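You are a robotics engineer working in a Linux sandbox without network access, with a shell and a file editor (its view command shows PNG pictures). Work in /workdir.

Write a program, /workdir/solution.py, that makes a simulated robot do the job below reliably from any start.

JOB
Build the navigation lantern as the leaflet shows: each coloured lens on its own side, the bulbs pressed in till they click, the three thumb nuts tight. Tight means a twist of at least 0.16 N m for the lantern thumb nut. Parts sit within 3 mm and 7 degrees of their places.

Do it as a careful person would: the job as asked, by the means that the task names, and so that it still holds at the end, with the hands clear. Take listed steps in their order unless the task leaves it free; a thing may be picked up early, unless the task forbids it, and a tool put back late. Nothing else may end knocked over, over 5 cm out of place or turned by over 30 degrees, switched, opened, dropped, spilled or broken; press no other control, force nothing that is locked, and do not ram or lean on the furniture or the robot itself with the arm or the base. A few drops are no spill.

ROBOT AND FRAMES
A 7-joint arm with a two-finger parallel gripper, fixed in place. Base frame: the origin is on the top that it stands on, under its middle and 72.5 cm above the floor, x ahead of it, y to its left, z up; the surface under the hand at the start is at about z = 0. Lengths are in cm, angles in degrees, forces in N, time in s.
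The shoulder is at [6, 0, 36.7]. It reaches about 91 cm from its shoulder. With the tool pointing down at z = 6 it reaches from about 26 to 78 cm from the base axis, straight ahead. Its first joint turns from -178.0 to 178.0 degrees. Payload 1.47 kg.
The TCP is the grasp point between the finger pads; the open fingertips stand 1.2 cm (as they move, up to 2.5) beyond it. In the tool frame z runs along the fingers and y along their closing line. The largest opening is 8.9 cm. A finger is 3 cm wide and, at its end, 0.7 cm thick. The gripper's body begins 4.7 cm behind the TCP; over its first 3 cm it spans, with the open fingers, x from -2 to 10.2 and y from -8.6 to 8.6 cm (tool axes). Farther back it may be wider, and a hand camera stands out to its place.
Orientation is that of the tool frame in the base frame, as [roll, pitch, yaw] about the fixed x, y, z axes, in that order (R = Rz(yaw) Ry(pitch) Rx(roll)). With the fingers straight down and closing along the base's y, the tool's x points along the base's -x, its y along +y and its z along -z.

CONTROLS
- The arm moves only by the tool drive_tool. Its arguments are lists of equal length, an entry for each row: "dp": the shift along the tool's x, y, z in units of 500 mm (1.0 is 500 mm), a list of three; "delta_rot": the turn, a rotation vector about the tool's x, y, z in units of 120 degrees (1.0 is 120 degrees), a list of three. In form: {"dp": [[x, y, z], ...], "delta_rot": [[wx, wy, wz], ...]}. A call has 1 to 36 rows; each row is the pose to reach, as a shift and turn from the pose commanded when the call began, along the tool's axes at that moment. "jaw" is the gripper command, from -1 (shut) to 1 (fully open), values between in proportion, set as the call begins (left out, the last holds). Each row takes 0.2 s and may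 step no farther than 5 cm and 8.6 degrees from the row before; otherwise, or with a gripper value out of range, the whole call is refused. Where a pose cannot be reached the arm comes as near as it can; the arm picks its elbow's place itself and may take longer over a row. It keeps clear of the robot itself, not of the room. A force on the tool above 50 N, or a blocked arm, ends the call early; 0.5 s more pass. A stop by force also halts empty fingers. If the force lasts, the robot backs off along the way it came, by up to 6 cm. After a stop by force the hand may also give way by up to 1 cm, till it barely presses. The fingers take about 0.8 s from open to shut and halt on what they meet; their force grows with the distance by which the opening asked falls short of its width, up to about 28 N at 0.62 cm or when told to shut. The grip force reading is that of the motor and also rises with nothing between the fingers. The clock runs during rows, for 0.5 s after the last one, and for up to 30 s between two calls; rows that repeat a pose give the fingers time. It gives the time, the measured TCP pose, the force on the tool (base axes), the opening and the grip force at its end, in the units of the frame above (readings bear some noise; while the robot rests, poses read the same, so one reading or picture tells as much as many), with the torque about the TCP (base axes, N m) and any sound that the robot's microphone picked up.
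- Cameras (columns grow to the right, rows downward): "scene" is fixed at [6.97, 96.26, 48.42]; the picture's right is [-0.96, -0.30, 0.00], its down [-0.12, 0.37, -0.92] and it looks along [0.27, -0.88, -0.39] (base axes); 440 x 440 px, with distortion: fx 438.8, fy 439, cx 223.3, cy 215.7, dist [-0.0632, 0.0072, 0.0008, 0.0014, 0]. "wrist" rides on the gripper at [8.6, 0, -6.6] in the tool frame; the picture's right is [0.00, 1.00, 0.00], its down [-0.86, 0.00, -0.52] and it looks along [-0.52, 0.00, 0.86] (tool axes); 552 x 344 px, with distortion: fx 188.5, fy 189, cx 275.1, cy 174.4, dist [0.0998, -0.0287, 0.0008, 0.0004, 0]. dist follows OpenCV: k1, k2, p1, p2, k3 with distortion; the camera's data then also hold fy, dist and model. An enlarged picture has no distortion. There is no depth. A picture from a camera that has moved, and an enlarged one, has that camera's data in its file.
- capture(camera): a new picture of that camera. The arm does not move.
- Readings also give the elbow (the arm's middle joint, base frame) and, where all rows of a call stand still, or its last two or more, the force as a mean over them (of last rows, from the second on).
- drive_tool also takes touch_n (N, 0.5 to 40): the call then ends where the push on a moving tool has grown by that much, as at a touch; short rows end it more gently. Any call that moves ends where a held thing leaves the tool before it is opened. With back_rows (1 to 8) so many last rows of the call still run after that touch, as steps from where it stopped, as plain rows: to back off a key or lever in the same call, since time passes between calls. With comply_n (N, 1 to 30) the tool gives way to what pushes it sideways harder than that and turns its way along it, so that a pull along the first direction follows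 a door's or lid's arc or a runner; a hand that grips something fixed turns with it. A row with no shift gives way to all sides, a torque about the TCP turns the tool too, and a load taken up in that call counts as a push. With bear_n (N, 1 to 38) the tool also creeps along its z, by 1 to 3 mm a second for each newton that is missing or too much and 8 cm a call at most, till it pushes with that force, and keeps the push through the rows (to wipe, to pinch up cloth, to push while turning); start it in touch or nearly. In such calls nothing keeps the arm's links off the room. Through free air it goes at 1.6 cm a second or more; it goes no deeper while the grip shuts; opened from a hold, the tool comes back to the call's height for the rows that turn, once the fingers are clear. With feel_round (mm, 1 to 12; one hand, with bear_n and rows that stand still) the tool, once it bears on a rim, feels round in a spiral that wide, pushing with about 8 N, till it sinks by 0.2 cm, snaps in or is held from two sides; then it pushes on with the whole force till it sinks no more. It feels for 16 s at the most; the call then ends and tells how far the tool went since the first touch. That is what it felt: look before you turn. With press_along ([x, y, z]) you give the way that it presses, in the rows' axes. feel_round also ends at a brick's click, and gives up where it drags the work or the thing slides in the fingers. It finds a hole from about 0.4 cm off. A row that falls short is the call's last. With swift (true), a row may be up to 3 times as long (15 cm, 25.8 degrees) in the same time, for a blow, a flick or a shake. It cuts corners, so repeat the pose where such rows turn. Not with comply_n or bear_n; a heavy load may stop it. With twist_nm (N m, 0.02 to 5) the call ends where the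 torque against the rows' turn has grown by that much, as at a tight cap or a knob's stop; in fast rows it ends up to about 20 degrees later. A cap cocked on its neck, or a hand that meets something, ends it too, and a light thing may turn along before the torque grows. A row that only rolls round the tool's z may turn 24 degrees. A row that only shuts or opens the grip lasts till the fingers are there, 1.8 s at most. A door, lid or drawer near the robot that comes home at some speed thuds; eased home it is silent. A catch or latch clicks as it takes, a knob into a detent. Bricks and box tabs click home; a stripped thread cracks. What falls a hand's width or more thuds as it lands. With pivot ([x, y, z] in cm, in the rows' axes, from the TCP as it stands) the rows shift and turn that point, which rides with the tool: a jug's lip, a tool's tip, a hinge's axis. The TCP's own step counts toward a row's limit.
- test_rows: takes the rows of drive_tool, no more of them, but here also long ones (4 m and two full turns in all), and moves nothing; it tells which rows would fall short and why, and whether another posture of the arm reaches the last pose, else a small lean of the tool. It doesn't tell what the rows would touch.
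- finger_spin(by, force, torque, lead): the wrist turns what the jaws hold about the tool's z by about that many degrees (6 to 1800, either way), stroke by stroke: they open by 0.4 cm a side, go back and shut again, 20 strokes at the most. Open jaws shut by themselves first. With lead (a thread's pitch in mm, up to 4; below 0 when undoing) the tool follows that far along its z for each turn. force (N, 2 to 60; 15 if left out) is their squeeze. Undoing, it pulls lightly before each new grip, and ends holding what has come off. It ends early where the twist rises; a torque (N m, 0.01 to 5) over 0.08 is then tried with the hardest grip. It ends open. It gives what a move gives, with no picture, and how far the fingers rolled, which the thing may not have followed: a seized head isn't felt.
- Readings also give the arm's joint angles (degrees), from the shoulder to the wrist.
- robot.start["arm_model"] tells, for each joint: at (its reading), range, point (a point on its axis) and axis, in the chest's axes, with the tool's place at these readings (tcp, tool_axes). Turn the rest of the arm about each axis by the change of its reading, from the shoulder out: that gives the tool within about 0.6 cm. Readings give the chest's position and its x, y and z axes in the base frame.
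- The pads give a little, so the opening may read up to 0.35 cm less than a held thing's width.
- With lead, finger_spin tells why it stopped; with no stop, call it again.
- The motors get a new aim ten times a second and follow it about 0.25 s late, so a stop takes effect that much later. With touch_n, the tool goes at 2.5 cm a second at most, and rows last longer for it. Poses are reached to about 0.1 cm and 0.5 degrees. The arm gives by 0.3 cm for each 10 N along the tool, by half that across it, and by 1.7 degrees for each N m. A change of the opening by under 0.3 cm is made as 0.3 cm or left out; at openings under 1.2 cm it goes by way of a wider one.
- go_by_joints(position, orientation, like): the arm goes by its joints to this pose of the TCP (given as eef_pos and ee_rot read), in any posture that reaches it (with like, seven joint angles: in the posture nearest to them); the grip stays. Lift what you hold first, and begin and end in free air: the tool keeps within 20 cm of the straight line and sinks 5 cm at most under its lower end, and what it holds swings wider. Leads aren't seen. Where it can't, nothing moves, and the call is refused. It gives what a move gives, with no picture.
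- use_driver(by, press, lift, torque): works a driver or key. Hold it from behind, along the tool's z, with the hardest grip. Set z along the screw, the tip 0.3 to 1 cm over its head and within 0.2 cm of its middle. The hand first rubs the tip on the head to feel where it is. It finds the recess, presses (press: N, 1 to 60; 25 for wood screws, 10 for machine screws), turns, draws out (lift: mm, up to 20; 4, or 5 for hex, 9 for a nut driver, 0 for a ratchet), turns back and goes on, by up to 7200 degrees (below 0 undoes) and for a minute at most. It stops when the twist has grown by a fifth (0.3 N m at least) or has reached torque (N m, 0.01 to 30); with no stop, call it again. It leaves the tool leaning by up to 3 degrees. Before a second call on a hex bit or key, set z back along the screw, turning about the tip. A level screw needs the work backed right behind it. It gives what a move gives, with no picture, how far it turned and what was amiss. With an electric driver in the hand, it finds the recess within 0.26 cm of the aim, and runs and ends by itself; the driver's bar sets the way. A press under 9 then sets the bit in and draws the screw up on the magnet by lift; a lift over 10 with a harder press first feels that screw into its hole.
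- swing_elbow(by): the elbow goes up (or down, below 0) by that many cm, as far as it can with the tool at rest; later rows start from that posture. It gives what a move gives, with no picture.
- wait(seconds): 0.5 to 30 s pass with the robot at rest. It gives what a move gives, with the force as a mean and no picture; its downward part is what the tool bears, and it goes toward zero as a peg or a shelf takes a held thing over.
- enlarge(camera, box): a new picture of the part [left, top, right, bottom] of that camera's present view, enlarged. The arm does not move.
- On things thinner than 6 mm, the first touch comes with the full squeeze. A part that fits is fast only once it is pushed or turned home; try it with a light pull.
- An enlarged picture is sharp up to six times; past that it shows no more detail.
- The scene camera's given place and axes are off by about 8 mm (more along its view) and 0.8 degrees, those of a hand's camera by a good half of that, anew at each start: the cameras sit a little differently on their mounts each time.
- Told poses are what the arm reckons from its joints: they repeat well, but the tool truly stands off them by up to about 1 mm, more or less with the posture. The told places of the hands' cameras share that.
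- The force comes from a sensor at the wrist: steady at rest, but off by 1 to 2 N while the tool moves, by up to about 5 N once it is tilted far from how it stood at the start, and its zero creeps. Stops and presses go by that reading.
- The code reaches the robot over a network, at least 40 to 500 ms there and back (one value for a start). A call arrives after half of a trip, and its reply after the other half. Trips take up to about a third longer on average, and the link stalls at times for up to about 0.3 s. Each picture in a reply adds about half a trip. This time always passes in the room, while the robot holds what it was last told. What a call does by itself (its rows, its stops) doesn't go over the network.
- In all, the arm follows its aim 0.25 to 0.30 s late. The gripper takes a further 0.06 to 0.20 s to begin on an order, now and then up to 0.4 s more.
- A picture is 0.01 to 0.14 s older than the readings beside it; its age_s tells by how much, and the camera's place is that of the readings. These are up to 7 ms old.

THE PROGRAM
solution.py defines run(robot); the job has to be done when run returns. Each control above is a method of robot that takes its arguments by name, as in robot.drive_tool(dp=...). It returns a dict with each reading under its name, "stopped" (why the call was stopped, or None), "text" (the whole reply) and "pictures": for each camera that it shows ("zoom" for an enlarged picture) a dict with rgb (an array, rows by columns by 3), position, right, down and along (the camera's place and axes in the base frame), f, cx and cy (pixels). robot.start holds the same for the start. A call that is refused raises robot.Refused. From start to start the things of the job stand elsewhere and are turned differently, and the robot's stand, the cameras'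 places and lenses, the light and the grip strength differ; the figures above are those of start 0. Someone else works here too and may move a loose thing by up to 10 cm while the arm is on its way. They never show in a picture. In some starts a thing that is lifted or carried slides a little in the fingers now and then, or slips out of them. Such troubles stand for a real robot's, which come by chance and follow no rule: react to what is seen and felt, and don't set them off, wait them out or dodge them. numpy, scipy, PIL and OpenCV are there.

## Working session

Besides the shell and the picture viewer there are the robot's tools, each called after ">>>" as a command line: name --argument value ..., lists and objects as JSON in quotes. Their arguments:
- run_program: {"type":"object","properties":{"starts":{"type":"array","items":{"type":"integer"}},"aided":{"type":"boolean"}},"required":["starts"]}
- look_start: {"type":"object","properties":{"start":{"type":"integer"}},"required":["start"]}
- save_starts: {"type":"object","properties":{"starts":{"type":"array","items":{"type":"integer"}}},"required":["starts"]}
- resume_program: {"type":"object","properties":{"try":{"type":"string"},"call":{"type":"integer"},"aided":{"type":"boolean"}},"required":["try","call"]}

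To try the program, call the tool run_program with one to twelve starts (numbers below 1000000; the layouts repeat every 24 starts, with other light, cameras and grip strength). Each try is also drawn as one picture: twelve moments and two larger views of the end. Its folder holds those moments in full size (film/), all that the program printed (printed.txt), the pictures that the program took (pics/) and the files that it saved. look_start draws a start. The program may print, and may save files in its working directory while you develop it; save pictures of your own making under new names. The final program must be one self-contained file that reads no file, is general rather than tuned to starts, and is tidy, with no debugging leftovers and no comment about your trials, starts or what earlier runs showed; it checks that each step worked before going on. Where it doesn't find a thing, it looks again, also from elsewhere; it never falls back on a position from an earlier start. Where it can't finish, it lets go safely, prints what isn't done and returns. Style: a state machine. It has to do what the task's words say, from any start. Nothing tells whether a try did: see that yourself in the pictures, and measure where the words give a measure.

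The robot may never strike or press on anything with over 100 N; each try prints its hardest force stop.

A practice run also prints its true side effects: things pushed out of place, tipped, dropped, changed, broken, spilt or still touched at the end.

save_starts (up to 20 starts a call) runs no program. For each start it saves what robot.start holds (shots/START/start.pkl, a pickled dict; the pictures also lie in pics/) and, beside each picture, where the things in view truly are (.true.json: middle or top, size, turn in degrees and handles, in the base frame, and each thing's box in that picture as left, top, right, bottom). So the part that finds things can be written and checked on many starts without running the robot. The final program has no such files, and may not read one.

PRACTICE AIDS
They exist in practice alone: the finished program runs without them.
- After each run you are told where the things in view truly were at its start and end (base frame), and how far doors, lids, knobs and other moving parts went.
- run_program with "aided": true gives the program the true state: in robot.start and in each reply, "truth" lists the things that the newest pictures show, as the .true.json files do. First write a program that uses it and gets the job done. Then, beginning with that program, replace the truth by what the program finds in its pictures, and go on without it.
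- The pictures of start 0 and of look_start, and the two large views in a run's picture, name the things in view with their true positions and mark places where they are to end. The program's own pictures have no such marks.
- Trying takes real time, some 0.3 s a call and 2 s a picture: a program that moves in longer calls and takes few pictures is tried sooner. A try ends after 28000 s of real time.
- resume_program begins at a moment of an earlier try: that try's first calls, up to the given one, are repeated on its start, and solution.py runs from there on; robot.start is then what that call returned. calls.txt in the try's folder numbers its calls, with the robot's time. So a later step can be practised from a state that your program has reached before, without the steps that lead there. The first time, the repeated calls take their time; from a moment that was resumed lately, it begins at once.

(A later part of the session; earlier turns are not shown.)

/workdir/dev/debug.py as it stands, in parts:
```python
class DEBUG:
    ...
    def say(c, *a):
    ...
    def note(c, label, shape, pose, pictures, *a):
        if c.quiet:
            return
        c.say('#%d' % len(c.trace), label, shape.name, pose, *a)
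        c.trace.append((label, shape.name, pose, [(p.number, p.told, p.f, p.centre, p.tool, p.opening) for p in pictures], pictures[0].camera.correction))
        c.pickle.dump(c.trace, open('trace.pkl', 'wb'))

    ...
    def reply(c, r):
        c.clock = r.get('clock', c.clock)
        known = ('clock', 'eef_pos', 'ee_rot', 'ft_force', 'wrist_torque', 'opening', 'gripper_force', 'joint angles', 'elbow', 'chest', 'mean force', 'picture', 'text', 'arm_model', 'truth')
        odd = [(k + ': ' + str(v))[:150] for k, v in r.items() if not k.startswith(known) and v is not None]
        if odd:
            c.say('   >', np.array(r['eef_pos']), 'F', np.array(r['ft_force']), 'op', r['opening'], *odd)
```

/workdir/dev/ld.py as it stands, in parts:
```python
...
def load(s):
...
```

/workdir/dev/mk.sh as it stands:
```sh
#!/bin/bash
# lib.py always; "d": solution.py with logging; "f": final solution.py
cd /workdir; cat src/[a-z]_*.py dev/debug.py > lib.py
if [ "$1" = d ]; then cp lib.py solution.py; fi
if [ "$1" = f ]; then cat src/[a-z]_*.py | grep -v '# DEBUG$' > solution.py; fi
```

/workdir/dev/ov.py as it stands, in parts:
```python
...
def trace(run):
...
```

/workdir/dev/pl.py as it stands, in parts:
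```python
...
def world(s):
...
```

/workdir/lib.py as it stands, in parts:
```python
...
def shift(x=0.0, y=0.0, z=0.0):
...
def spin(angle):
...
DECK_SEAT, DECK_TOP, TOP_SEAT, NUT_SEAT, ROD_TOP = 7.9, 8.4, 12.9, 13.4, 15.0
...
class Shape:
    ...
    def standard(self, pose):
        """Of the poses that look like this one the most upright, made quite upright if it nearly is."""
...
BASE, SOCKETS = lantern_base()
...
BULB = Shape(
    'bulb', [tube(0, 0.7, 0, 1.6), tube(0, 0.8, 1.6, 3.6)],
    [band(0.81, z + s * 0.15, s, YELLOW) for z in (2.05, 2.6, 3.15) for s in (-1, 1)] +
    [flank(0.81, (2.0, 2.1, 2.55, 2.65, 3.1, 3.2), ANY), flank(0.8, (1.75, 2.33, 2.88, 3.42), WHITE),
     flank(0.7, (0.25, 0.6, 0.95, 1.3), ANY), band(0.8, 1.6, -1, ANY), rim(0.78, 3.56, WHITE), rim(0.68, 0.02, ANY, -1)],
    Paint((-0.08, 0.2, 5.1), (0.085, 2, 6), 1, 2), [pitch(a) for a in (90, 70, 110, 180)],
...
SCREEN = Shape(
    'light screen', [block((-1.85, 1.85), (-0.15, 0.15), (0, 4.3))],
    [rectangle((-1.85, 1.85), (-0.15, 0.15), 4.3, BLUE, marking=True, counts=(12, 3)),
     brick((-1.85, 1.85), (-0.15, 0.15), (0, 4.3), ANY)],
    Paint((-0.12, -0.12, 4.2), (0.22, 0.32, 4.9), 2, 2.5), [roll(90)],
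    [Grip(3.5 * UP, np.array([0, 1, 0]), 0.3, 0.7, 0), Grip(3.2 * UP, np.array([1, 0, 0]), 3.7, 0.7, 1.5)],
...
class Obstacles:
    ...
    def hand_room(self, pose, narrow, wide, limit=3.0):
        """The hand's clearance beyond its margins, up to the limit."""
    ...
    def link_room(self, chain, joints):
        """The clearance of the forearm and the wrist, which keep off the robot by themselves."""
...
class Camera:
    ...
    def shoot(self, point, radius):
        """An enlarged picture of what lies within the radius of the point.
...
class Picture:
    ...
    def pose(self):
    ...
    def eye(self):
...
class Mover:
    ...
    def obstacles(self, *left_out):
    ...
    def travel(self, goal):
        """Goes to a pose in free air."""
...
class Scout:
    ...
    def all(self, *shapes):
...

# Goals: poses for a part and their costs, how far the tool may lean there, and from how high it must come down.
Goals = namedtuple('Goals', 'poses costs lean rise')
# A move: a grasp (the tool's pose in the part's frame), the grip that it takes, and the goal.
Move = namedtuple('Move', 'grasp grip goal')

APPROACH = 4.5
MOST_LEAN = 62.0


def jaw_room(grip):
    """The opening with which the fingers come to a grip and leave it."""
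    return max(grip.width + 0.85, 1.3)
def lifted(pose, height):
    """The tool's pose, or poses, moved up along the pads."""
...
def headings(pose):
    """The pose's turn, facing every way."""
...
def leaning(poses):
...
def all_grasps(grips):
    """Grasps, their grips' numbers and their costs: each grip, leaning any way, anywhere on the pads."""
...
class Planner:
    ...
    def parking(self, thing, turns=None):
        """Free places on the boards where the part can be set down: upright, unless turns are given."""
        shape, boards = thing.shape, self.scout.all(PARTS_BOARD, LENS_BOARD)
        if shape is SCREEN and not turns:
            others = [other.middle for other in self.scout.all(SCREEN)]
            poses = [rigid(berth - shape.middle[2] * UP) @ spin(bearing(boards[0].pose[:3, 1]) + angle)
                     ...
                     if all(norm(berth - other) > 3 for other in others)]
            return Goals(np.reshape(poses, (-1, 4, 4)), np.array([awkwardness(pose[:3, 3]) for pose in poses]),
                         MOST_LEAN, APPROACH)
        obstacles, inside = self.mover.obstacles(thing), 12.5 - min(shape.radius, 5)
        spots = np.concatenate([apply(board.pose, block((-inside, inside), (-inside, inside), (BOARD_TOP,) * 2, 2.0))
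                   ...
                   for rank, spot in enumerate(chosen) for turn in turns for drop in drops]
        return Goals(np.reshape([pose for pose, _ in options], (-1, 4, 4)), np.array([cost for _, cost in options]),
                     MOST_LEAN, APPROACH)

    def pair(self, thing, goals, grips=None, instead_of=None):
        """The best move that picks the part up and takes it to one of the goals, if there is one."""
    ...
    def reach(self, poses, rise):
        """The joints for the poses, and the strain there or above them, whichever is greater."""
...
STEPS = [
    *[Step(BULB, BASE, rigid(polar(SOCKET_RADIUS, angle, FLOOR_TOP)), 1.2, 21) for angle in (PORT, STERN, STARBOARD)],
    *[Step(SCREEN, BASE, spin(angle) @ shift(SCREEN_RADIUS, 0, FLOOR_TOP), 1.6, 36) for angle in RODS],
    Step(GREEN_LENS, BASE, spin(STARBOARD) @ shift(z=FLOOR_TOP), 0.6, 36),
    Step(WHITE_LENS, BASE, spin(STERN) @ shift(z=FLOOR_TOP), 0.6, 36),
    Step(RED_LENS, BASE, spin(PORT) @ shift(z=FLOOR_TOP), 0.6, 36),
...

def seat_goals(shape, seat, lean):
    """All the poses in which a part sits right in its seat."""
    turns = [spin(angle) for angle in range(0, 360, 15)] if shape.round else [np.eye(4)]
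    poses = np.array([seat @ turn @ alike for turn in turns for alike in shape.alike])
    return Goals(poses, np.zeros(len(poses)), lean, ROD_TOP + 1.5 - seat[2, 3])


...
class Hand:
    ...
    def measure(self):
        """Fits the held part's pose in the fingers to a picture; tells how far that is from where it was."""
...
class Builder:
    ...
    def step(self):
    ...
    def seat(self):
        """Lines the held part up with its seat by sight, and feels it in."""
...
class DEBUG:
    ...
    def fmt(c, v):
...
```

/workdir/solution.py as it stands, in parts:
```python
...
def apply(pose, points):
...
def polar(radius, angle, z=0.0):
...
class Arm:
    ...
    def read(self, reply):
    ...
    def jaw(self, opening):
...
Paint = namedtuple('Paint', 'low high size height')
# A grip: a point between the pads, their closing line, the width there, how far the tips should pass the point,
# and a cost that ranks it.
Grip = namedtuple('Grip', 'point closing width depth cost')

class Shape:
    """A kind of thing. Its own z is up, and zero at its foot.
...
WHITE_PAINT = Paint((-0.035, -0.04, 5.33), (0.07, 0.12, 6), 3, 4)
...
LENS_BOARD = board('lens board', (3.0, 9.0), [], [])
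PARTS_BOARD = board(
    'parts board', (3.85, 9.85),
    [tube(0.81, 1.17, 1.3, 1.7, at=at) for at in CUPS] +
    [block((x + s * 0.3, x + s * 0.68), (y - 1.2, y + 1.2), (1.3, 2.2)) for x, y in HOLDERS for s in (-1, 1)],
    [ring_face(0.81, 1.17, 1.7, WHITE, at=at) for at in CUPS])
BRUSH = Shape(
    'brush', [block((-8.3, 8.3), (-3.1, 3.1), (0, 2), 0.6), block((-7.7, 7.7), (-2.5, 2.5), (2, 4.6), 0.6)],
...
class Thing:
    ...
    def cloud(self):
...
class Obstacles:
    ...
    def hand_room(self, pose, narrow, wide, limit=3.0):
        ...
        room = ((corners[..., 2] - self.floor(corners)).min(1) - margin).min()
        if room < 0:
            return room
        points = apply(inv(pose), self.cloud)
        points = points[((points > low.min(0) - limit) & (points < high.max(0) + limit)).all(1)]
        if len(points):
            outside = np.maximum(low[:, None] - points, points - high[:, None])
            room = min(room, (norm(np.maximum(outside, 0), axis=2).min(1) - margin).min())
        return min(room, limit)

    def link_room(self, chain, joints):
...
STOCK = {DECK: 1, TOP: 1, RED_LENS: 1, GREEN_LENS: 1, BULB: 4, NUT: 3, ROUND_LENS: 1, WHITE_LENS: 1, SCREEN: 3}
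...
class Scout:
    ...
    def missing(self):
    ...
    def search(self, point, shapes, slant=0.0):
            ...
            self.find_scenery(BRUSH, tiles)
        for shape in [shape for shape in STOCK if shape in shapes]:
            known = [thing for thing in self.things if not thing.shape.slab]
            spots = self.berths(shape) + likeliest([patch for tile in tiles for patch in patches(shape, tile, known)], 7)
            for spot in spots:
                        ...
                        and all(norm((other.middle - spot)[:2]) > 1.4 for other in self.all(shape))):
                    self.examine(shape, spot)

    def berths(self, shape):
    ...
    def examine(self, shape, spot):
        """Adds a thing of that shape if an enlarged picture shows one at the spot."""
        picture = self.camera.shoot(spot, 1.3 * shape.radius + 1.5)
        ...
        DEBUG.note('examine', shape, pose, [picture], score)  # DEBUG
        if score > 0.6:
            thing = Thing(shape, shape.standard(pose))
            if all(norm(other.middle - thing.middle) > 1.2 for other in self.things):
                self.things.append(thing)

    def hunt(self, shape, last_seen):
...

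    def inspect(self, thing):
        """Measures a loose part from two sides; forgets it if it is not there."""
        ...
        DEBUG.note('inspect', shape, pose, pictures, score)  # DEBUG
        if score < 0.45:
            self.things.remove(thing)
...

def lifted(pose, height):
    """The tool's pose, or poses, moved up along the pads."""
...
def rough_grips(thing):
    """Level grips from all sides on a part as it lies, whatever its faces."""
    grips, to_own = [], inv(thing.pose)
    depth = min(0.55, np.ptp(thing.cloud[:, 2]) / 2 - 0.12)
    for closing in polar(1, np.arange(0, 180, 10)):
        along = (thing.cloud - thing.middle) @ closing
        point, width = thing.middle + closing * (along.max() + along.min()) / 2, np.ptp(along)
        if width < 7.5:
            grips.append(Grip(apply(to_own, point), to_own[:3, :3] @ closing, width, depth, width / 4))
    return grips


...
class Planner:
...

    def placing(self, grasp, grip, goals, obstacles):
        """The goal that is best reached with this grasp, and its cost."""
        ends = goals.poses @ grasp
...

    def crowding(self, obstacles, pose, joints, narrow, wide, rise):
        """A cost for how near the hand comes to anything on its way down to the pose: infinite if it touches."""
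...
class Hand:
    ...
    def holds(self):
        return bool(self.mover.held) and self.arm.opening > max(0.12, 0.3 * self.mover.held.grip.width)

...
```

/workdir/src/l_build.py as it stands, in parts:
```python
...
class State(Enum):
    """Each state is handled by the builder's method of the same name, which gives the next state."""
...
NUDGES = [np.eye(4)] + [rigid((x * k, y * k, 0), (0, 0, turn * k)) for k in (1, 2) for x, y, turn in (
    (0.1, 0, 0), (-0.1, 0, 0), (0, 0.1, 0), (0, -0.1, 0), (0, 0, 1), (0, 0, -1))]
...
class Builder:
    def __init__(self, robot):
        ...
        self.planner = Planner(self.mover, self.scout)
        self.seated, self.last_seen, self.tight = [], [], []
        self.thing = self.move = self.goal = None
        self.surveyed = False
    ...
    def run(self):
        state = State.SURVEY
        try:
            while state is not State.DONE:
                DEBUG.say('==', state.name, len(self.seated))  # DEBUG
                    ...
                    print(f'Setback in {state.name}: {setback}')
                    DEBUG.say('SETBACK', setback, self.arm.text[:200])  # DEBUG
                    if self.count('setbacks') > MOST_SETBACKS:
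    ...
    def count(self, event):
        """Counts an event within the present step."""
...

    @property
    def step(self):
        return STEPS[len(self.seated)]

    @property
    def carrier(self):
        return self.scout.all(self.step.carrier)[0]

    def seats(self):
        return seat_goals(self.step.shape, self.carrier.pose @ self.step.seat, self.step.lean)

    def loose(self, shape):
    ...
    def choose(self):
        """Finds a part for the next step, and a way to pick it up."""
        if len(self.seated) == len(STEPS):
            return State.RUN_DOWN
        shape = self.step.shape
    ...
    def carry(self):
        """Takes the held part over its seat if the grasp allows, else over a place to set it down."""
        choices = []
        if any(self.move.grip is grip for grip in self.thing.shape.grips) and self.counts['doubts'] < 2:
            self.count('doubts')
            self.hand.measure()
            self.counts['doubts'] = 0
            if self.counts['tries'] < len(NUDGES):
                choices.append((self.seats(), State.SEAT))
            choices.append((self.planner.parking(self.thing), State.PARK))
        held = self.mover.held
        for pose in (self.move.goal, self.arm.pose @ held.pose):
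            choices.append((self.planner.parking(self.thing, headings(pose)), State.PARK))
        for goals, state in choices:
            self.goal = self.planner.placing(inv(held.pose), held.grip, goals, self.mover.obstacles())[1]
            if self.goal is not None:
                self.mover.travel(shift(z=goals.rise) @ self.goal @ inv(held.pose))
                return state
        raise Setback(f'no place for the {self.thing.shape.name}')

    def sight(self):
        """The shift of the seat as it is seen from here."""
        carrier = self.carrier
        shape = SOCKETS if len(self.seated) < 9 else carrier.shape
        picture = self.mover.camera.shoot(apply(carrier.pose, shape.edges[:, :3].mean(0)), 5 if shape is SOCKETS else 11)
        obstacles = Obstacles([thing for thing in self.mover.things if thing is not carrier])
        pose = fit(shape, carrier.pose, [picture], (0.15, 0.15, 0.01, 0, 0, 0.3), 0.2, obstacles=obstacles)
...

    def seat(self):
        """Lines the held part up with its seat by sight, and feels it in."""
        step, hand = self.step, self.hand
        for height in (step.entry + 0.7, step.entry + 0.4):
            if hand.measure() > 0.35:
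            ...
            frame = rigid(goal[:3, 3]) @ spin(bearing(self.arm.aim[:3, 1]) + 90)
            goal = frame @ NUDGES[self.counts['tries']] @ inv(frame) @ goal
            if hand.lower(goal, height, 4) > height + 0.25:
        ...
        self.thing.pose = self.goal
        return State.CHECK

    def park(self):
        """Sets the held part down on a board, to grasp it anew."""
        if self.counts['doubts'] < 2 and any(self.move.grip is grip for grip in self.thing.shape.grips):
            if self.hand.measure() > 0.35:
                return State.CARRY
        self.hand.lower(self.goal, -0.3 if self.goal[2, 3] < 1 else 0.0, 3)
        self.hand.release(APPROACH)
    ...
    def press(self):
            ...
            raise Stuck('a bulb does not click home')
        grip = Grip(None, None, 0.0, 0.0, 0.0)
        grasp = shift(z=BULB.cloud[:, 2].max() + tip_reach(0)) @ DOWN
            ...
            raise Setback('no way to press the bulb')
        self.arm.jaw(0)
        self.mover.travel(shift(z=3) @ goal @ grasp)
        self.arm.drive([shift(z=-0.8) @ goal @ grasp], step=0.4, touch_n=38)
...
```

```bash
cd /workdir; sed -i "s/'truth')/'truth', 'joints allow')/" dev/debug.py; cat > dev/lg.sh <<'E'
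#!/bin/bash
# lg.sh RUN from-regex count
sed -E "s/ joints allow a turn about the tool's z of: \[[^]]*\]//" /workdir/runs/$1*/log.txt | grep -vE '> .* op [0-9.]+$' | awk -v r="$2" 'f||$0~r{f=1;print}' | head -${3:-60} | cut -c1-${4:-170}
E
chmod +x dev/lg.sh; dev/lg.sh 021_start4 "CHOOSE 3" 42; echo; dev/lg.sh 021_start6 "CHOOSE 3" 8
```

```text
235/261 == CHOOSE 3
242/267 #56 inspect light screen (20.49 -26.40 0.91|h90.3 t0.1) 0.84
242/268 == PICK 3
249/272 travel True [-31 0 -29 163 0 17 28] [-61 0 0 164 0 16 29]
249/272 #57 last look light screen (20.48 -26.38 0.90|h90.1 t0.1) 0.87 [-0.02 0.03 -0.01]
253/276 closed 0.27 0.30 lean 0.13
254/278 == CARRY 3
254/279 #58 in hand light screen (20.52 -26.39 5.39|h89.0 t0.5) 0.63 0.66 0 [-0.01 -0.06 0.06] [-0.29 0.36 1.01]
256/281 travel True [-30 0 -30 164 1 17 28] [-61 0 0 164 2 17 27]
256/281 == PARK 3
256/282 #59 in hand light screen (20.63 -26.29 5.34|h89.4 t0.5) 0.66 0.69 0 [0 -0.02 0.01] [0.01 -0.39 0.57]
259/286    > [20.5 -26 6.16] F [-0.2 -0.3 0.3] op 0.27 stopped: stopped in row 10: the force on the tool changed by as much as was asked; the commanded pose now lies on t
259/286 lower to -0.30 with 3 at -0.03 [-0.2 -0.3 0.3]
262/290 == CHOOSE 3
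264/291 travel True [-26 -24 -38 160 -23 42 16] [-61 -20 0 161 0 39 -1]
269/296 #60 inspect light screen (20.50 -26.53 0.87|h91.7 t0.1) 0.69
269/297 == PICK 3
276/301 #61 last look light screen (20.50 -26.50 0.87|h91.3 t0.1) 0.87 [0 0.03 0]
280/305 closed 0.27 0.30 lean 0.12
281/306 == CARRY 3
281/307 #62 in hand light screen (20.50 -26.47 5.38|h90.6 t0.6) 0.61 0.63 0 [-0.01 -0.04 0.01] [0.13 0.41 0.7]
283/309 == PARK 3
283/310 #63 in hand light screen (20.52 -26.47 5.35|h89.2 t0.9) 0.67 0.67 0 [0 -0.05 -0.01] [-0.59 0.28 0.87]
286/314    > [20.6 -26 7.33] F [-0.1 0.2 0.6] op 0.27 stopped: stopped in row 9: the force on the tool changed by as much as was asked; the commanded pose now lies on the
286/314 lower to -0.30 with 3 at 1.20 [-0.1 0.2 0.6]
289/316 == CHOOSE 3
294/321 #64 inspect light screen (20.47 -26.39 0.93|h-90.2 t4.6) 0.82
294/322 == PICK 3
300/325 #65 last look light screen (20.43 -26.39 0.92|h-90.2 t4.5) 0.87 [-0.03 -0.01 -0.01]
304/328 closed 0.27 0.30 lean 4.50
306/331 == CARRY 3
306/332 #66 in hand light screen (20.84 -26.41 5.41|h-90.9 t4.6) 0.62 0.64 0 [-0.02 -0.04 0.01] [-0.15 -0.35 0.88]
308/334 == PARK 3
308/335 #67 in hand light screen (20.53 -26.47 5.41|h-90.5 t1.0) 0.63 0.64 0 [-0.02 -0.02 0] [-0.14 0.72 0.51]
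311/339    > [20.6 -26 6.13] F [-0.8 -0.4 0.7] op 0.27 stopped: stopped in row 10: the force on the tool changed by as much as was asked; the commanded pose now lies on t
311/339 lower to -0.30 with 3 at -0.01 [-0.8 -0.4 0.7]
314/343 == CHOOSE 3
319/348 #68 inspect light screen (20.58 -26.35 0.87|h-88.4 t0.3) 0.70
319/349 == PICK 3
325/353 #69 last look light screen (20.55 -26.32 0.87|h-88.5 t0.2) 0.88 [-0.02 0.03 0]
329/356 closed 0.27 0.30 lean 0.18
330/358 == CARRY 3

294/325 == CHOOSE 3
301/330 #68 inspect light screen (19.58 -20.55 0.92|h0.2 t0.1) 0.82
317/350 #69 inspect light screen (11.57 -20.55 0.92|h0.2 t0.1) 0.84
327/362 #70 inspect light screen (3.60 -20.53 0.89|h0.1 t0.1) 0.81
327/367 SETBACK no way to grasp the light screen clock: 327.7
eef_pos: [1.51, -22.38, 19.22]
ee_rot: [-180.0, 9.9, -134.7]
ft_force: [-0.4, -0.1, -0.4]
```

```bash
cd /workdir/dev; cat > pl2.py <<'E'
from pl import *
from ov import trace
mv,sc,pl=world(4)
d,t,f=trace('021_start4')
base=sc.all(BASE)[0]; base.pose=t[4][2]; print(base.pose)
for b,st in zip(sc.all(BULB),STEPS[:3]): b.pose=base.pose@st.seat
th=sc.all(SCREEN)[0]; th.pose=SCREEN.standard(t[56][2]); step=STEPS[3]; seat=base.pose@step.seat; goals=seat_goals(step.shape,seat,step.lean)
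m=pl.pair(th,goals); print(m)
gr,nu,co=all_grasps(th.shape.grips); ob=mv.obstacles(th)
for k in np.argsort(co+leaning(seat@gr)/40)[:14]:
    end=seat@gr[k]; j,st=pl.reach(end[None],goals.rise); g=th.shape.grips[nu[k]]
    print(DEBUG.fmt(end),st, np.array([ob.hand_room(lifted(end,h),g.width,jaw_room(g)) for h in (0,0.7,1.5,3,6,13)]), ob.link_room(pl.chain,j[0]).round(1))
E
OMP_NUM_THREADS=1 python pl2.py
```

```text
[[ 1.     0.011  0.    35.531]
 [-0.011  1.     0.     5.685]
 [ 0.     0.     1.     0.02 ]
 [ 0.     0.     0.     1.   ]]
Move(grasp=array([[-1.   ,  0.   ,  0.   ,  0.55 ],
       [ 0.   ,  1.   ,  0.   ,  0.   ],
       [ 0.   ,  0.   , -1.   ,  5.249],
       [ 0.   ,  0.   ,  0.   ,  1.   ]]), grip=Grip(point=array([0. , 0. , 3.5]), closing=array([0, 1, 0]), width=0.3, depth=0.7, cost=0), goal=array([[-1.   , -0.011,  0.   , 38.291],
       [ 0.011, -1.   ,  0.   ,  5.654],
       [ 0.   ,  0.   ,  1.   ,  3.42 ],
       [ 0.   ,  0.   ,  0.   ,  1.   ]]))
(38.29 5.65 8.67|h179.4 t180.0) [1.361] [-0.3   -0.3   -0.3    0.553  0.703  3.   ] 12.8
(38.29 5.65 8.67|h-0.6 t180.0) [0.026] [-0.3   -0.3   -0.3    0.553  0.703  3.   ] 12.8
(38.59 5.65 8.64|h-0.6 t170.0) [0.02] [-0.3   -0.3   -0.3   -0.133  0.315  3.   ] 13.7
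(38.59 5.65 8.64|h179.4 t170.0) [inf] [-0.3   -0.3   -0.3   -0.133  0.315  3.   ] 13.7
(37.99 5.66 8.64|h-0.6 t170.0) [inf] [0.034 0.034 0.329 0.652 0.655 3.   ] 12.1
(37.99 5.66 8.64|h179.4 t170.0) [inf] [0.034 0.034 0.329 0.652 0.655 3.   ] 12.1
(38.84 5.65 8.67|h-0.6 t180.0) [0.026] [-0.3   -0.3   -0.3    0.026  0.176  3.   ] 12.8
(38.84 5.65 8.67|h179.4 t180.0) [1.368] [-0.3   -0.3   -0.3    0.026  0.176  3.   ] 12.8
(37.74 5.66 8.67|h-0.6 t180.0) [0.027] [0.034 0.034 0.19  1.098 1.248 3.   ] 12.9
(37.74 5.66 8.67|h179.4 t180.0) [1.353] [0.034 0.034 0.19  1.098 1.248 3.   ] 12.9
(38.89 5.65 8.56|h-0.6 t160.0) [0.017] [-0.3   -0.3   -0.3   -0.3   -0.063  3.   ] 13.3
(37.69 5.66 8.56|h-0.6 t160.0) [0.054] [-0.3   -0.3   -0.3   -0.132  0.598  3.   ] 12.6
(37.69 5.66 8.56|h179.4 t160.0) [inf] [-0.3   -0.3   -0.3   -0.132  0.598  3.   ] 12.6
(38.89 5.65 8.56|h179.4 t160.0) [inf] [-0.3   -0.3   -0.3   -0.3   -0.063  3.   ] 13.3
```

```bash
cd /workdir/dev; cat > pl2.py <<'E'
from pl import *
from ov import trace
mv,sc,pl=world(6)
d,t,f=trace('021_start6')
base=sc.all(BASE)[0]; base.pose=t[4][2]; print(DEBUG.fmt(base.pose))
for b,st in zip(sc.all(BULB),STEPS[:3]): b.pose=base.pose@st.seat
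th=sc.all(SCREEN)[2]; th.pose=SCREEN.standard(t[68][2]); step=STEPS[3]; seat=base.pose@step.seat; goals=seat_goals(step.shape,seat,step.lean)
m=pl.pair(th,goals); print(m)
E
OMP_NUM_THREADS=1 python pl2.py; ./lg.sh 021_start6 "SURVEY" 100 | grep "#[0-9]* \(exam\|scen\|cal\|check\)"; ./lg.sh 021_start0 "CHOOSE 3" 200 | grep -v "travel\|^[a-z]" | grep -B3 -A3 "SETBACK\|68" | head -70
```

```text
(36.31 -31.41 0.11|h86.7 t0.0)
Move(grasp=array([[ 0.985,  0.   , -0.174,  0.304],
       [ 0.   , -1.   ,  0.   ,  0.   ],
       [-0.174,  0.   , -0.985,  5.222],
       [ 0.   ,  0.   ,  0.   ,  1.   ]]), grip=Grip(point=array([0. , 0. , 3.5]), closing=array([0, 1, 0]), width=0.3, depth=0.7, cost=0), goal=array([[ -0.058,   0.998,   0.   ,  36.472],
       [ -0.998,  -0.058,   0.   , -28.651],
       [  0.   ,   0.   ,   1.   ,   3.505],
       [  0.   ,   0.   ,   0.   ,   1.   ]]))
8/11 #0 scenery leaflet (34.58 -49.99 -0.02|h-90.8 t0.0) 0.59
8/12 #1 scenery lantern base (36.41 -31.50 0.01|h86.3 t0.0) 0.83
8/17 #2 scenery parts board (11.12 -31.56 -0.00|h-90.2 t0.0) 0.74
8/20 #3 scenery lens board (60.54 -30.86 0.06|h94.3 t0.0) 0.71
46/47 #4 calibrated sockets (36.31 -31.41 0.11|h86.7 t0.0) 0.94 0.80 0.87 0.93 0.85 0.92 0.87 (0.04 0.10 0.07|h-0.2 t0.1)
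46/48 #5 scenery brush (-1.10 -59.42 0.00|h172.9 t0.0) 0.85
51/55 #6 examine lantern top (73.41 -30.48 1.55|h5.5 t9.4) 0.71
51/59 #7 examine red port lens (52.36 -15.59 0.92|h-86.0 t0.6) 0.83
51/63 #8 examine green starboard lens (65.77 -14.51 0.89|h-85.2 t0.8) 0.83
51/66 #9 examine round anchor lens (75.53 7.30 2.63|h-3.2 t85.3) 0.30
51/67 #10 examine round anchor lens (37.78 -23.74 4.27|h77.7 t94.9) 0.63
51/70 #11 examine white stern lens (72.98 7.53 -0.24|h76.3 t11.2) 0.40
51/73 #12 examine white stern lens (58.46 -45.17 -1.46|h-140.2 t91.8) 0.35
51/77 #13 examine white stern lens (53.58 -28.44 1.07|h-107.9 t0.3) 0.96
71/85 #14 examine middle deck (16.90 -38.41 1.62|h90.0 t1.1) 0.90
71/86 #15 examine bulb (2.97 -26.62 1.26|h0.7 t12.4) 0.59
71/87 #16 examine bulb (8.64 -26.35 0.98|h-0.9 t4.5) 0.72
71/88 #17 examine bulb (14.41 -27.32 4.27|h-179.8 t169.2) 0.45
71/90 #18 examine bulb (20.34 -26.91 0.68|h-0.4 t4.3) 0.45
71/91 #19 examine bulb (22.28 -21.95 1.85|h-110.2 t87.1) 0.91
71/92 #20 examine bulb (-4.32 -25.82 0.50|h156.3 t89.2) 0.81
71/93 #21 examine bulb (-3.38 -43.82 1.61|h27.8 t87.0) 0.86
71/95 #22 examine thumb nut (-0.30 -36.67 1.03|h-1.6 t1.8) 0.82
71/96 #23 examine thumb nut (5.43 -36.29 0.87|h0.2 t6.4) 0.86
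71/97 #24 examine thumb nut (6.39 -45.81 0.94|h-88.1 t48.0) 0.93
71/98 #25 examine light screen (3.52 -20.45 0.52|h-0.0 t0.6) 0.85
71/99 #26 examine light screen (11.59 -20.56 0.73|h-0.0 t0.6) 0.85
71/100 #27 examine light screen (19.66 -20.46 0.60|h180.0 t0.2) 0.88
123/144 #35 check bulb (34.12 -29.72 3.58|h-138.3 t0.0) 0.89 [0.04 0 0.08] 0.09
219/248 #55 check bulb (36.12 -34.23 3.69|h56.7 t0.4) 0.91 [-0.04 -0.03 0.19] 0.20
313/340 == CARRY 3
313/341 #72 in hand light screen (20.31 -26.55 5.35|h90.4 t0.4) 0.62 0.65 0 [-0.07 0.07 -0.07] [0.06 -0.34 -0.48]
314/343 == PARK 3
314/344 #73 in hand light screen (20.45 -26.68 5.43|h91.0 t0.7) 0.67 0.67 0 [0 0.06 0.01] [0.68 -0.2 -1.06]
317/347    > [20.7 -26.1 7.18] F [0.1 0.1 -0.3] op 0.29 stopped: stopped in row 9: the force on the tool changed by as much as was asked; the commanded pose now lies on t
317/347 lower to -0.30 with 3 at 1.08 [0.1 0.1 -0.3]
320/352 == CHOOSE 3
324/356 #74 inspect light screen (19.43 -28.11 1.47|h-156.8 t106.0) 0.21
324/356 SETBACK the light screen has gone from its place clock: 324.7
324/356 == RECOVER 3
327/357 == CHOOSE 3
333/363 #75 inspect light screen (20.33 -18.60 0.75|h-90.8 t0.9) 0.75
--
348/381 lower to -0.30 with 3 at 1.06 [-0.3 -0.3 0.2]
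351/386 == CHOOSE 3
355/391 #79 inspect light screen (19.04 -28.25 1.53|h-162.8 t107.6) 0.22
355/391 SETBACK the light screen has gone from its place clock: 355.9
355/391 == RECOVER 3
359/394 == CHOOSE 3
364/400 #80 inspect light screen (20.37 -10.59 0.83|h-89.7 t0.2) 0.80
--
382/428 lower to -0.30 with 3 at 2.14 [0 0 -0.1]
385/431 == CHOOSE 3
391/438 #86 inspect light screen (18.29 -28.56 1.77|h179.3 t101.7) 0.42
391/438 SETBACK the light screen has gone from its place clock: 391.1
391/438 == RECOVER 3
394/440 == CHOOSE 3
397/447 #87 examine light screen (20.44 -25.28 0.90|h-93.3 t7.0) 0.49
--
538/652 #100 inspect light screen (29.26 34.24 0.94|h-129.6 t90.6) 0.80
550/665 #101 inspect light screen (14.82 -26.72 0.20|h89.0 t69.3) 0.61
557/674 #102 inspect light screen (19.00 -24.22 1.07|h-173.6 t92.5) 0.85
557/683 == PICK 3
577/700 #103 last look light screen (25.99 36.94 0.88|h50.6 t89.5) 0.76 [0.04 -0.05 -0.01]
581/706 closed 5.61 5.61 lean 0.72
582/709 == CARRY 3
--
615/748 #106 inspect light screen (18.98 -24.28 1.16|h-173.5 t92.8) 0.83
615/761 == PICK 3
638/779 #107 last look light screen (26.92 37.82 0.92|h20.0 t89.3) 0.80 [0 -0.03 -0.02]
642/788 closed 5.68 5.68 lean 1.17
643/790    > [27.6 35.4 6.39] F [-0.7 0.3 -0.5] op 1.67 stopped: stopped in row 3: the held thing left the tool; the commanded pose is now the measured one stopped in row
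643/790 SETBACK the light screen did not come up clock: 643.5
643/790 == RECOVER 3
645/792 == CHOOSE 3
655/804 #108 inspect light screen (18.91 -26.71 1.62|h-92.1 t109.1) 0.67
661/812 #109 inspect light screen (19.01 -24.24 1.10|h-173.5 t92.5) 0.82
661/823 == PICK 3
677/838 #110 last look light screen (18.51 -19.92 0.89|h6.7 t87.3) 0.67 [-0.01 0.05 -0.03]
681/843    > [18.7 -22.3 3.68] F [-0.4 -0.7 2.2] op 0.00 stopped: stopped in row 1: the force on the tool passed its limit at 68 N (the readings are from after the stop);
681/843 closed 0.00 4.17 lean 2.73
681/843 SETBACK the light screen is not in the fingers clock: 681.5
681/843 == RECOVER 3
682/845    > [18.6 -22.4 3.7] F [-0.3 0 -0.6] op 0.00 stops so far: 1, the hardest at 68 N
683/846    > [18.6 -22.4 8.23] F [-0.5 0.2 -0.7] op 0.00 stops so far: 1, the hardest at 68 N
683/846 == CHOOSE 3
685/848    > [16.8 -26.4 18.2] F [-0.4 0 -0.9] op 0.00 stops so far: 1, the hardest at 68 N
688/852    > [19.6 -27.4 17.5] F [-0.5 0.1 -0.6] op 0.00 stops so far: 1, the hardest at 68 N
688/853 #111 inspect light screen (18.83 -26.67 1.40|h-90.8 t107.5) 0.59
688/856 == PICK 3
693/860    > [19.7 -27.4 17.5] F [-0.2 0.4 -0.5] op 4.55 stops so far: 1, the hardest at 68 N
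695/862    > [16.2 -26.6 7.33] F [-0.1 0.4 -0.7] op 4.55 stops so far: 1, the hardest at 68 N
695/862 #112 last look light screen (14.55 -26.67 0.09|h88.9 t72.4) 0.46 [-0.19 0.04 -0.02]
698/864    > [16.1 -26.6 2.74] F [-0.5 -0.1 -0.3] op 4.55 stops so far: 1, the hardest at 68 N
699/866    > [16.2 -26.6 2.77] F [-0.3 -0.3 -0.3] op 3.67 stops so far: 1, the hardest at 68 N
699/866 closed 3.67 3.74 lean 12.42
700/868    > [16.1 -26.6 7.32] F [-0.1 -0.1 -0.7] op 3.67 stops so far: 1, the hardest at 68 N
700/868 == CARRY 3
705/877    > [39.2 19 18.6] F [-0.3 -0.2 -0.8] op 3.67 stops so far: 1, the hardest at 68 N
708/881    > [27.3 35.1 8.37] F [-0.4 -0.3 -0.3] op 3.67 stops so far: 1, the hardest at 68 N
```

```bash
cd /workdir; cat > dev/ed.py <<'E'
def sub(f,a,b):
    f='/workdir/src/'+[n for n in __import__('os').listdir('/workdir/src') if n.startswith(f)][0]
    s=open(f).read(); assert s.count(a)==1,(f,a,s.count(a)); open(f,'w').write(s.replace(a,b))
E
cd dev; python - <<'E'
from ed import sub
# shapes: grips, marks
sub('c_','''# A grip: a point between the pads, their closing line, the width there, how far the tips should pass the point,
# and a cost that ranks it.
Grip = namedtuple('Grip', 'point closing width depth cost')''','''# A grip: a point between the pads, their closing line, the width there, how far the tips should pass the point,
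# a cost that ranks it, and by how much the width may shrink as a part taken askew turns in the fingers.
Grip = namedtuple('Grip', 'point closing width depth cost play', defaults=(0.0, 0.0))''')
sub('c_','''BRUSH = Shape(''','''CUP_RINGS = Shape('cups', [PARTS_BOARD.cloud], [PARTS_BOARD.edges[PARTS_BOARD.edges[:, 12] > 0]], WHITE_PAINT)
BRUSH = Shape(''')
sub('i_','''    grips, to_own = [], inv(thing.pose)
    depth = min(0.55, np.ptp(thing.cloud[:, 2]) / 2 - 0.12)
    for closing in polar(1, np.arange(0, 180, 10)):
        along = (thing.cloud - thing.middle) @ closing
        point, width = thing.middle + closing * (along.max() + along.min()) / 2, np.ptp(along)
        if width < 7.5:
            grips.append(Grip(apply(to_own, point), to_own[:3, :3] @ closing, width, depth, width / 4))
    return grips
''','''    to_own, closings = inv(thing.pose), polar(1, np.arange(0, 180, 10))
    along = closings @ (thing.cloud - thing.middle).T
    points, widths = thing.middle + closings * (along.max(1) + along.min(1))[:, None] / 2, np.ptp(along, axis=1)
    depth = min(0.55, np.ptp(thing.cloud[:, 2]) / 2 - 0.12)
    return [Grip(apply(to_own, point), to_own[:3, :3] @ closing, width, depth, width / 4, width - widths.min() + 0.1)
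            for point, closing, width in zip(points, closings, widths) if width < 7.5]
''')
sub('i_','''def lifted(pose, height):''','''def squeeze(grip):
    """The opening to ask for: short enough of the width for the full force."""
    return max(grip.width - grip.play - 1.0, 0.0)


def lifted(pose, height):''')
sub('k_','''        self.arm.jaw(0)
        self.mover.held''','''        self.arm.jaw(squeeze(move.grip))
        self.mover.held''')
sub('k_','self.arm.opening > max(0.12, 0.3 * self.mover.held.grip.width)','self.arm.opening > squeeze(self.mover.held.grip) + 0.13')
# placing tolerance
sub('i_','''    def placing(self, grasp, grip, goals, obstacles):
        """The goal that is best reached with this grasp, and its cost."""''','''    def placing(self, grasp, grip, goals, obstacles, least=0.0):
        """The goal that is best reached with this grasp, leaving at least so much room, and its cost."""''')
sub('i_','''                                                goals.rise)
''','''                                                goals.rise, least)
''')
sub('i_','narrow, wide, rise):','narrow, wide, rise, least=0.0):')
sub('i_','''            if room < 0:
                return np.inf
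''','''            if room < least:
                return np.inf
''')
sub('d_','''        if room < 0:
            return room
''','''        if room < -0.3:
            return room
''')
sub('d_','''            outside = np.maximum(low[:, None] - points, points - high[:, None])
            room = min(room, (norm(np.maximum(outside, 0), axis=2).min(1) - margin).min())
''','''            outside = np.maximum(low[:, None] - points, points - high[:, None])
            distance = norm(np.maximum(outside, 0), axis=2) + np.minimum(outside.max(2), 0)
            room = min(room, (distance.min(1) - margin).min())
''')
sub('l_','goals, self.mover.obstacles())[1]','goals, self.mover.obstacles(), -0.13)[1]')
# examine
sub('h_','''        for shape in [shape for shape in STOCK if shape in shapes]:
            known = [thing for thing in self.things if not thing.shape.slab]
''','''        doubtful = []
        for shape in [shape for shape in STOCK if shape in shapes]:
            known = [thing for thing in self.things if thing.shape not in (PARTS_BOARD, LENS_BOARD)]
''')
sub('h_','''                    self.examine(shape, spot)
''','''                    score, thing = self.examine(shape, spot)
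                    if score > 0.75:
                        self.admit(thing)
                    elif score > 0.5:
                        doubtful.append((score, thing))
        for _, thing in sorted(doubtful, key=lambda item: -item[0]):
            if thing.shape in self.missing() and self.admit(thing):
                self.inspect(thing, 0.6)
''')
sub('h_','''        """Adds a thing of that shape if an enlarged picture shows one at the spot."""''','''        """How well an enlarged picture shows a thing of that shape at the spot, and that thing."""''')
sub('h_','''        if score > 0.6:
            thing = Thing(shape, shape.standard(pose))
            if all(norm(other.middle - thing.middle) > 1.2 for other in self.things):
                self.things.append(thing)
''','''        return score, score and Thing(shape, shape.standard(pose))

    def admit(self, thing):
        """Adds a thing, unless another is known to be in its place."""
        free = all(norm(other.middle - thing.middle) > 1.2 for other in self.things if not other.shape.slab)
        if free:
            self.things.append(thing)
        return free
''')
sub('h_','def inspect(self, thing):','def inspect(self, thing, enough=0.45):')
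sub('h_','if score < 0.45:','if score < enough:')
sub('l_',"DEBUG.say('SETBACK', setback, self.arm.text[:200])","DEBUG.say('SETBACK', setback); DEBUG.checkpoint(self, 'setback')")
sub('l_',"""        if len(self.seated) == len(STEPS):
""","""        DEBUG.checkpoint(self, 'choose')  # DEBUG
        if len(self.seated) == len(STEPS):
""")
sub('l_',"""        state = State.SURVEY
        try:""","""        state = State.SURVEY
        state = DEBUG.resume(self) or state  # DEBUG
        try:""")
E
cat >> debug.py <<'E'

    points, RESUME = [], None

    @classmethod
    def checkpoint(c, b, why):
        m = b.mover; ts = m.things; ix = lambda t: ts.index(t) if t in ts else None
        c.points.append(dict(why=why, clock=c.clock, things=[(t.shape.name, t.pose) for t in ts], seated=[ix(t) for t in b.seated], thing=ix(b.thing),
                             mounts=list(m.camera.mounts), mount=m.camera.mount, correction=m.camera.correction, aim=b.arm.aim, opening=b.arm.opening, joints=b.arm.joints,
                             held=m.held and (ix(m.held.thing), m.held.pose, tuple(m.held.grip)), last_seen=list(b.last_seen)))
        c.say('checkpoint', len(c.points) - 1)
        c.pickle.dump(c.points, open('points.pkl', 'wb'))

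    @classmethod
    def restore(c, b, p):
        by = {v.name: v for v in globals().values() if isinstance(v, Shape)}
        m = b.mover; m.things[:] = [Thing(by[n], pose) for n, pose in p['things']]
        b.seated = [m.things[i] for i in p['seated']]; b.thing = None if p['thing'] is None else m.things[p['thing']]
        m.camera.mounts, m.camera.mount, m.camera.correction = p['mounts'], p['mount'], p['correction']
        b.arm.aim, b.last_seen, b.surveyed = p['aim'], p['last_seen'], True

    @classmethod
    def resume(c, b):
        if c.RESUME:
            c.restore(b, c.pickle.loads(c.RESUME))
            return State.CHOOSE
E
cat > rs.py <<'E'
"""rs.py RUN checkpoint: builds a solution.py that resumes there, prints the call number"""
import sys,glob,pickle,re,os
d=glob.glob(f'/workdir/runs/{sys.argv[1]}')[0]; p=pickle.load(open(d+'/points.pkl','rb'))[int(sys.argv[2])]
os.system('/workdir/dev/mk.sh d')
open('/workdir/solution.py','a').write(f'\nDEBUG.RESUME={pickle.dumps(p)!r}\n')
print(p['why'],p['clock'],len(p['seated']))
for l in open(d+'/calls.txt'):
    m=re.findall(r'[\d.]+',l)
    if len(m)>1 and abs(float(m[1])-p['clock'])<1.5: print(l.strip()[:100])
E
head -3 ../runs/021_start0/calls.txt | cut -c1-200; sed -n '/def park(/,/return State.CHOOSE/p' ../src/l_build.py >/dev/null
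```

```text
1 1.0 s drive_tool
2 4.6 s go_by_joints
3 4.6 s enlarge
```

```bash
cd /workdir/dev; python - <<'E'
from ed import sub
sub('i_','''# Goals: poses for a part and their costs, how far the tool may lean there, and from how high it must come down.
Goals = namedtuple('Goals', 'poses costs lean rise')''','''APPROACH = 4.5
MOST_LEAN = 62.0

# Goals: poses for a part and their costs, how far the tool may lean there, and from how high it must come down.
# Where the part fits into something, that is the carrier, and the two meet at the entry's height over the goal.
Goals = namedtuple('Goals', 'poses costs lean rise carrier entry', defaults=(MOST_LEAN, APPROACH, None, 0.0))''')
sub('i_',''''grasp grip goal')

APPROACH = 4.5
MOST_LEAN = 62.0
''',''''grasp grip goal')
''')
sub('i_','''                         MOST_LEAN, APPROACH)
        obstacles''','''                         carrier=boards[0], entry=1.3)
        obstacles''')
sub('i_','''np.array([cost for _, cost in options]),
                     MOST_LEAN, APPROACH)''','''np.array([cost for _, cost in options]))''')
sub('i_',"shape, boards = thing.shape, self.scout.all(PARTS_BOARD, LENS_BOARD)","shape, boards = thing.shape, self.scout.all(PARTS_BOARD) + self.scout.all(LENS_BOARD)")
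sub('j_','''def seat_goals(shape, seat, lean):
    """All the poses in which a part sits right in its seat."""
    turns = [spin(angle) for angle in range(0, 360, 15)] if shape.round else [np.eye(4)]
    poses = np.array([seat @ turn @ alike for turn in turns for alike in shape.alike])
    return Goals(poses, np.zeros(len(poses)), lean, ROD_TOP + 1.5 - seat[2, 3])''','''def seat_goals(step, carrier):
    """All the poses in which a step's part sits right in its seat."""
    seat = carrier.pose @ step.seat
    turns = [spin(angle) for angle in range(0, 360, 15)] if step.shape.round else [np.eye(4)]
    poses = np.array([seat @ turn @ alike for turn in turns for alike in step.shape.alike])
    return Goals(poses, np.zeros(len(poses)), step.lean, ROD_TOP + 1.5 - seat[2, 3], carrier, step.entry)''')
sub('l_','''    @property
    def carrier(self):
        return self.scout.all(self.step.carrier)[0]

    def seats(self):
        return seat_goals(self.step.shape, self.carrier.pose @ self.step.seat, self.step.lean)
''','''    def seats(self):
        return seat_goals(self.step, self.scout.all(self.step.carrier)[0])
''')
sub('l_','''        choices = []
        if any(self.move.grip is grip for grip in self.thing.shape.grips) and self.counts['doubts'] < 2:
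            self.count('doubts')
            self.hand.measure()
            self.counts['doubts'] = 0
            if self.counts['tries'] < len(NUDGES):
                choices.append((self.seats(), State.SEAT))
            choices.append((self.planner.parking(self.thing), State.PARK))
        held = self.mover.held
        for pose in (self.move.goal, self.arm.pose @ held.pose):
            choices.append((self.planner.parking(self.thing, headings(pose)), State.PARK))
        for goals, state in choices:
            self.goal = self.planner.placing(inv(held.pose), held.grip, goals, self.mover.obstacles(), -0.13)[1]
            if self.goal is not None:
                self.mover.travel(shift(z=goals.rise) @ self.goal @ inv(held.pose))
                return state
''','''        choices = []
        if self.knows_grasp():
            self.count('doubts')
            self.hand.measure()
            self.counts['doubts'] = 0
            choices += [self.seats()] * (self.counts['tries'] < len(NUDGES)) + [self.planner.parking(self.thing)]
        held = self.mover.held
        choices += [self.planner.parking(self.thing, headings(pose))
                    for pose in (self.move.goal, self.arm.pose @ held.pose)]
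        for self.goals in choices:
            self.goal = self.planner.placing(inv(held.pose), held.grip, self.goals, self.mover.obstacles(), -0.13)[1]
            if self.goal is not None:
                self.mover.travel(shift(z=self.goals.rise) @ self.goal @ inv(held.pose))
                return State.SEAT if self.goals.carrier else State.PARK
''')
sub('l_','''    def sight(self):
        """The shift of the seat as it is seen from here."""
        carrier = self.carrier
        shape = SOCKETS if len(self.seated) < 9 else carrier.shape
        picture = self.mover.camera.shoot(apply(carrier.pose, shape.edges[:, :3].mean(0)), 5 if shape is SOCKETS else 11)
''','''    def knows_grasp(self):
        return not self.move.grip.play and self.counts['doubts'] < 2

    def sight(self):
        """The shift of the seat as it is seen from here."""
        carrier = self.goals.carrier
        shape = CUP_RINGS if carrier.shape is PARTS_BOARD else SOCKETS if len(self.seated) < 9 else carrier.shape
        picture = self.mover.camera.shoot(apply(carrier.pose, shape.edges[:, :3].mean(0)), 5 if shape is SOCKETS else 11)
''')
sub('l_','''        step, hand = self.step, self.hand
        for height in (step.entry + 0.7, step.entry + 0.4):''','''        shape, entry, hand = self.thing.shape, self.goals.entry, self.hand
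        for height in (entry + 0.7, entry + 0.4):''')
sub('l_','frame @ NUDGES[self.counts[\'tries\']] @','frame @ NUDGES[self.counts[\'tries\'] % len(NUDGES)] @')
s=open('/workdir/src/l_build.py').read()
a,b=s.index('    def seat(self)'),s.index('    def park(self)')
s=s[:a]+s[a:b].replace('step.entry','entry').replace('step.shape','shape').replace("        return State.CHECK","        return State.CHOOSE if self.goals.carrier.shape is PARTS_BOARD else State.CHECK")+s[b:]
open('/workdir/src/l_build.py','w').write(s)
sub('l_','''        if self.counts['doubts'] < 2 and any(self.move.grip is grip for grip in self.thing.shape.grips):
            if self.hand.measure() > 0.35:
                return State.CARRY
''','''        if self.knows_grasp() and self.hand.measure() > 0.35:
            return State.CARRY
''')
sub('l_','self.thing = self.move = self.goal = None','self.thing = self.move = self.goals = self.goal = None')
sub('l_','Grip(None, None, 0.0, 0.0, 0.0)','Grip(None, None, 0.0, 0.0)')
E
sed -i 's/goals=seat_goals(step.shape,seat,step.lean)/goals=seat_goals(step,sc.all(step.carrier)[0])/' pl.py; ./mk.sh d; cd ..; python -c "import solution"; dev/lg.sh 021_start0 SURVEY 1000 | grep -B6 "no clear way" | head -40;  dev/lg.sh 021_start4 SURVEY 1000 | grep -B6 "no clear way" | head -40
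```

```text
105/130 lower to 1.60 with 4 at 1.60 [0 -0.1 -0.3]
107/131    > [34 9.22 7.78] F [-4.3 0.1 9.5] op 1.61 heard: snap
107/131 lower to -0.30 with 22 at -0.06 [-4.3 0.1 9.5]
109/134 == CHECK 0
109/134 #36 check bulb (33.98 9.11 3.46|h73.3 t0.8) 0.91 [0.03 -0.01 0.1] 0.12
109/134 == CHOOSE 1
109/134 SETBACK no clear way for the arm clock: 109.9
--
777/977    > [34.8 6.96 12] F [-0.3 -0.1 -0.7] op 0.29 stops so far: 1, the hardest at 68 N
778/978    > [34.8 7 11] F [-0.1 -0.3 -0.5] op 0.29 stops so far: 1, the hardest at 68 N
778/978 lower to 2.30 with 4 at 2.37 [-0.1 -0.3 -0.5]
778/979 #122 in hand light screen (37.15 6.75 5.91|h177.1 t26.0) -0.04 0.34 54 [0.51 -0.02 0.36] [1.8 25.8 1.19]
778/979 == CARRY 3
778/981 #123 in hand light screen (37.78 6.79 6.90|h175.4 t37.2) 0.45 0.74 7 [0.02 -0.09 -0.45] [0.81 11.1 1.35]
778/981 SETBACK no clear way for the arm clock: 778.2
593/771 #115 in hand light screen (38.32 5.75 16.44|h178.8 t1.0) 0.52 0.54 0 [-0.05 -0.05 0.07] [-0.14 0.95 0.54]
593/773 #116 sight sockets (35.51 5.67 0.02|h-0.6 t0.0) 0.43 [-0.02 -0.02 0] [0 0 0.01]
600/782 lower to 2.30 with 4 at 2.34 [-0.8 -0.1 0]
600/784 #117 in hand light screen (40.30 5.58 6.06|h179.6 t25.6) -0.03 0.34 44 [0.54 -0.03 0.24] [-1.62 25.4 -0.05]
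600/784 == CARRY 3
600/786 #118 in hand light screen (41.17 5.52 6.94|h179.8 t36.7) 0.44 0.80 42 [0.28 0.01 -0.32] [-0.53 11.1 0.06]
600/786 SETBACK no clear way for the arm clock: 600.2
```

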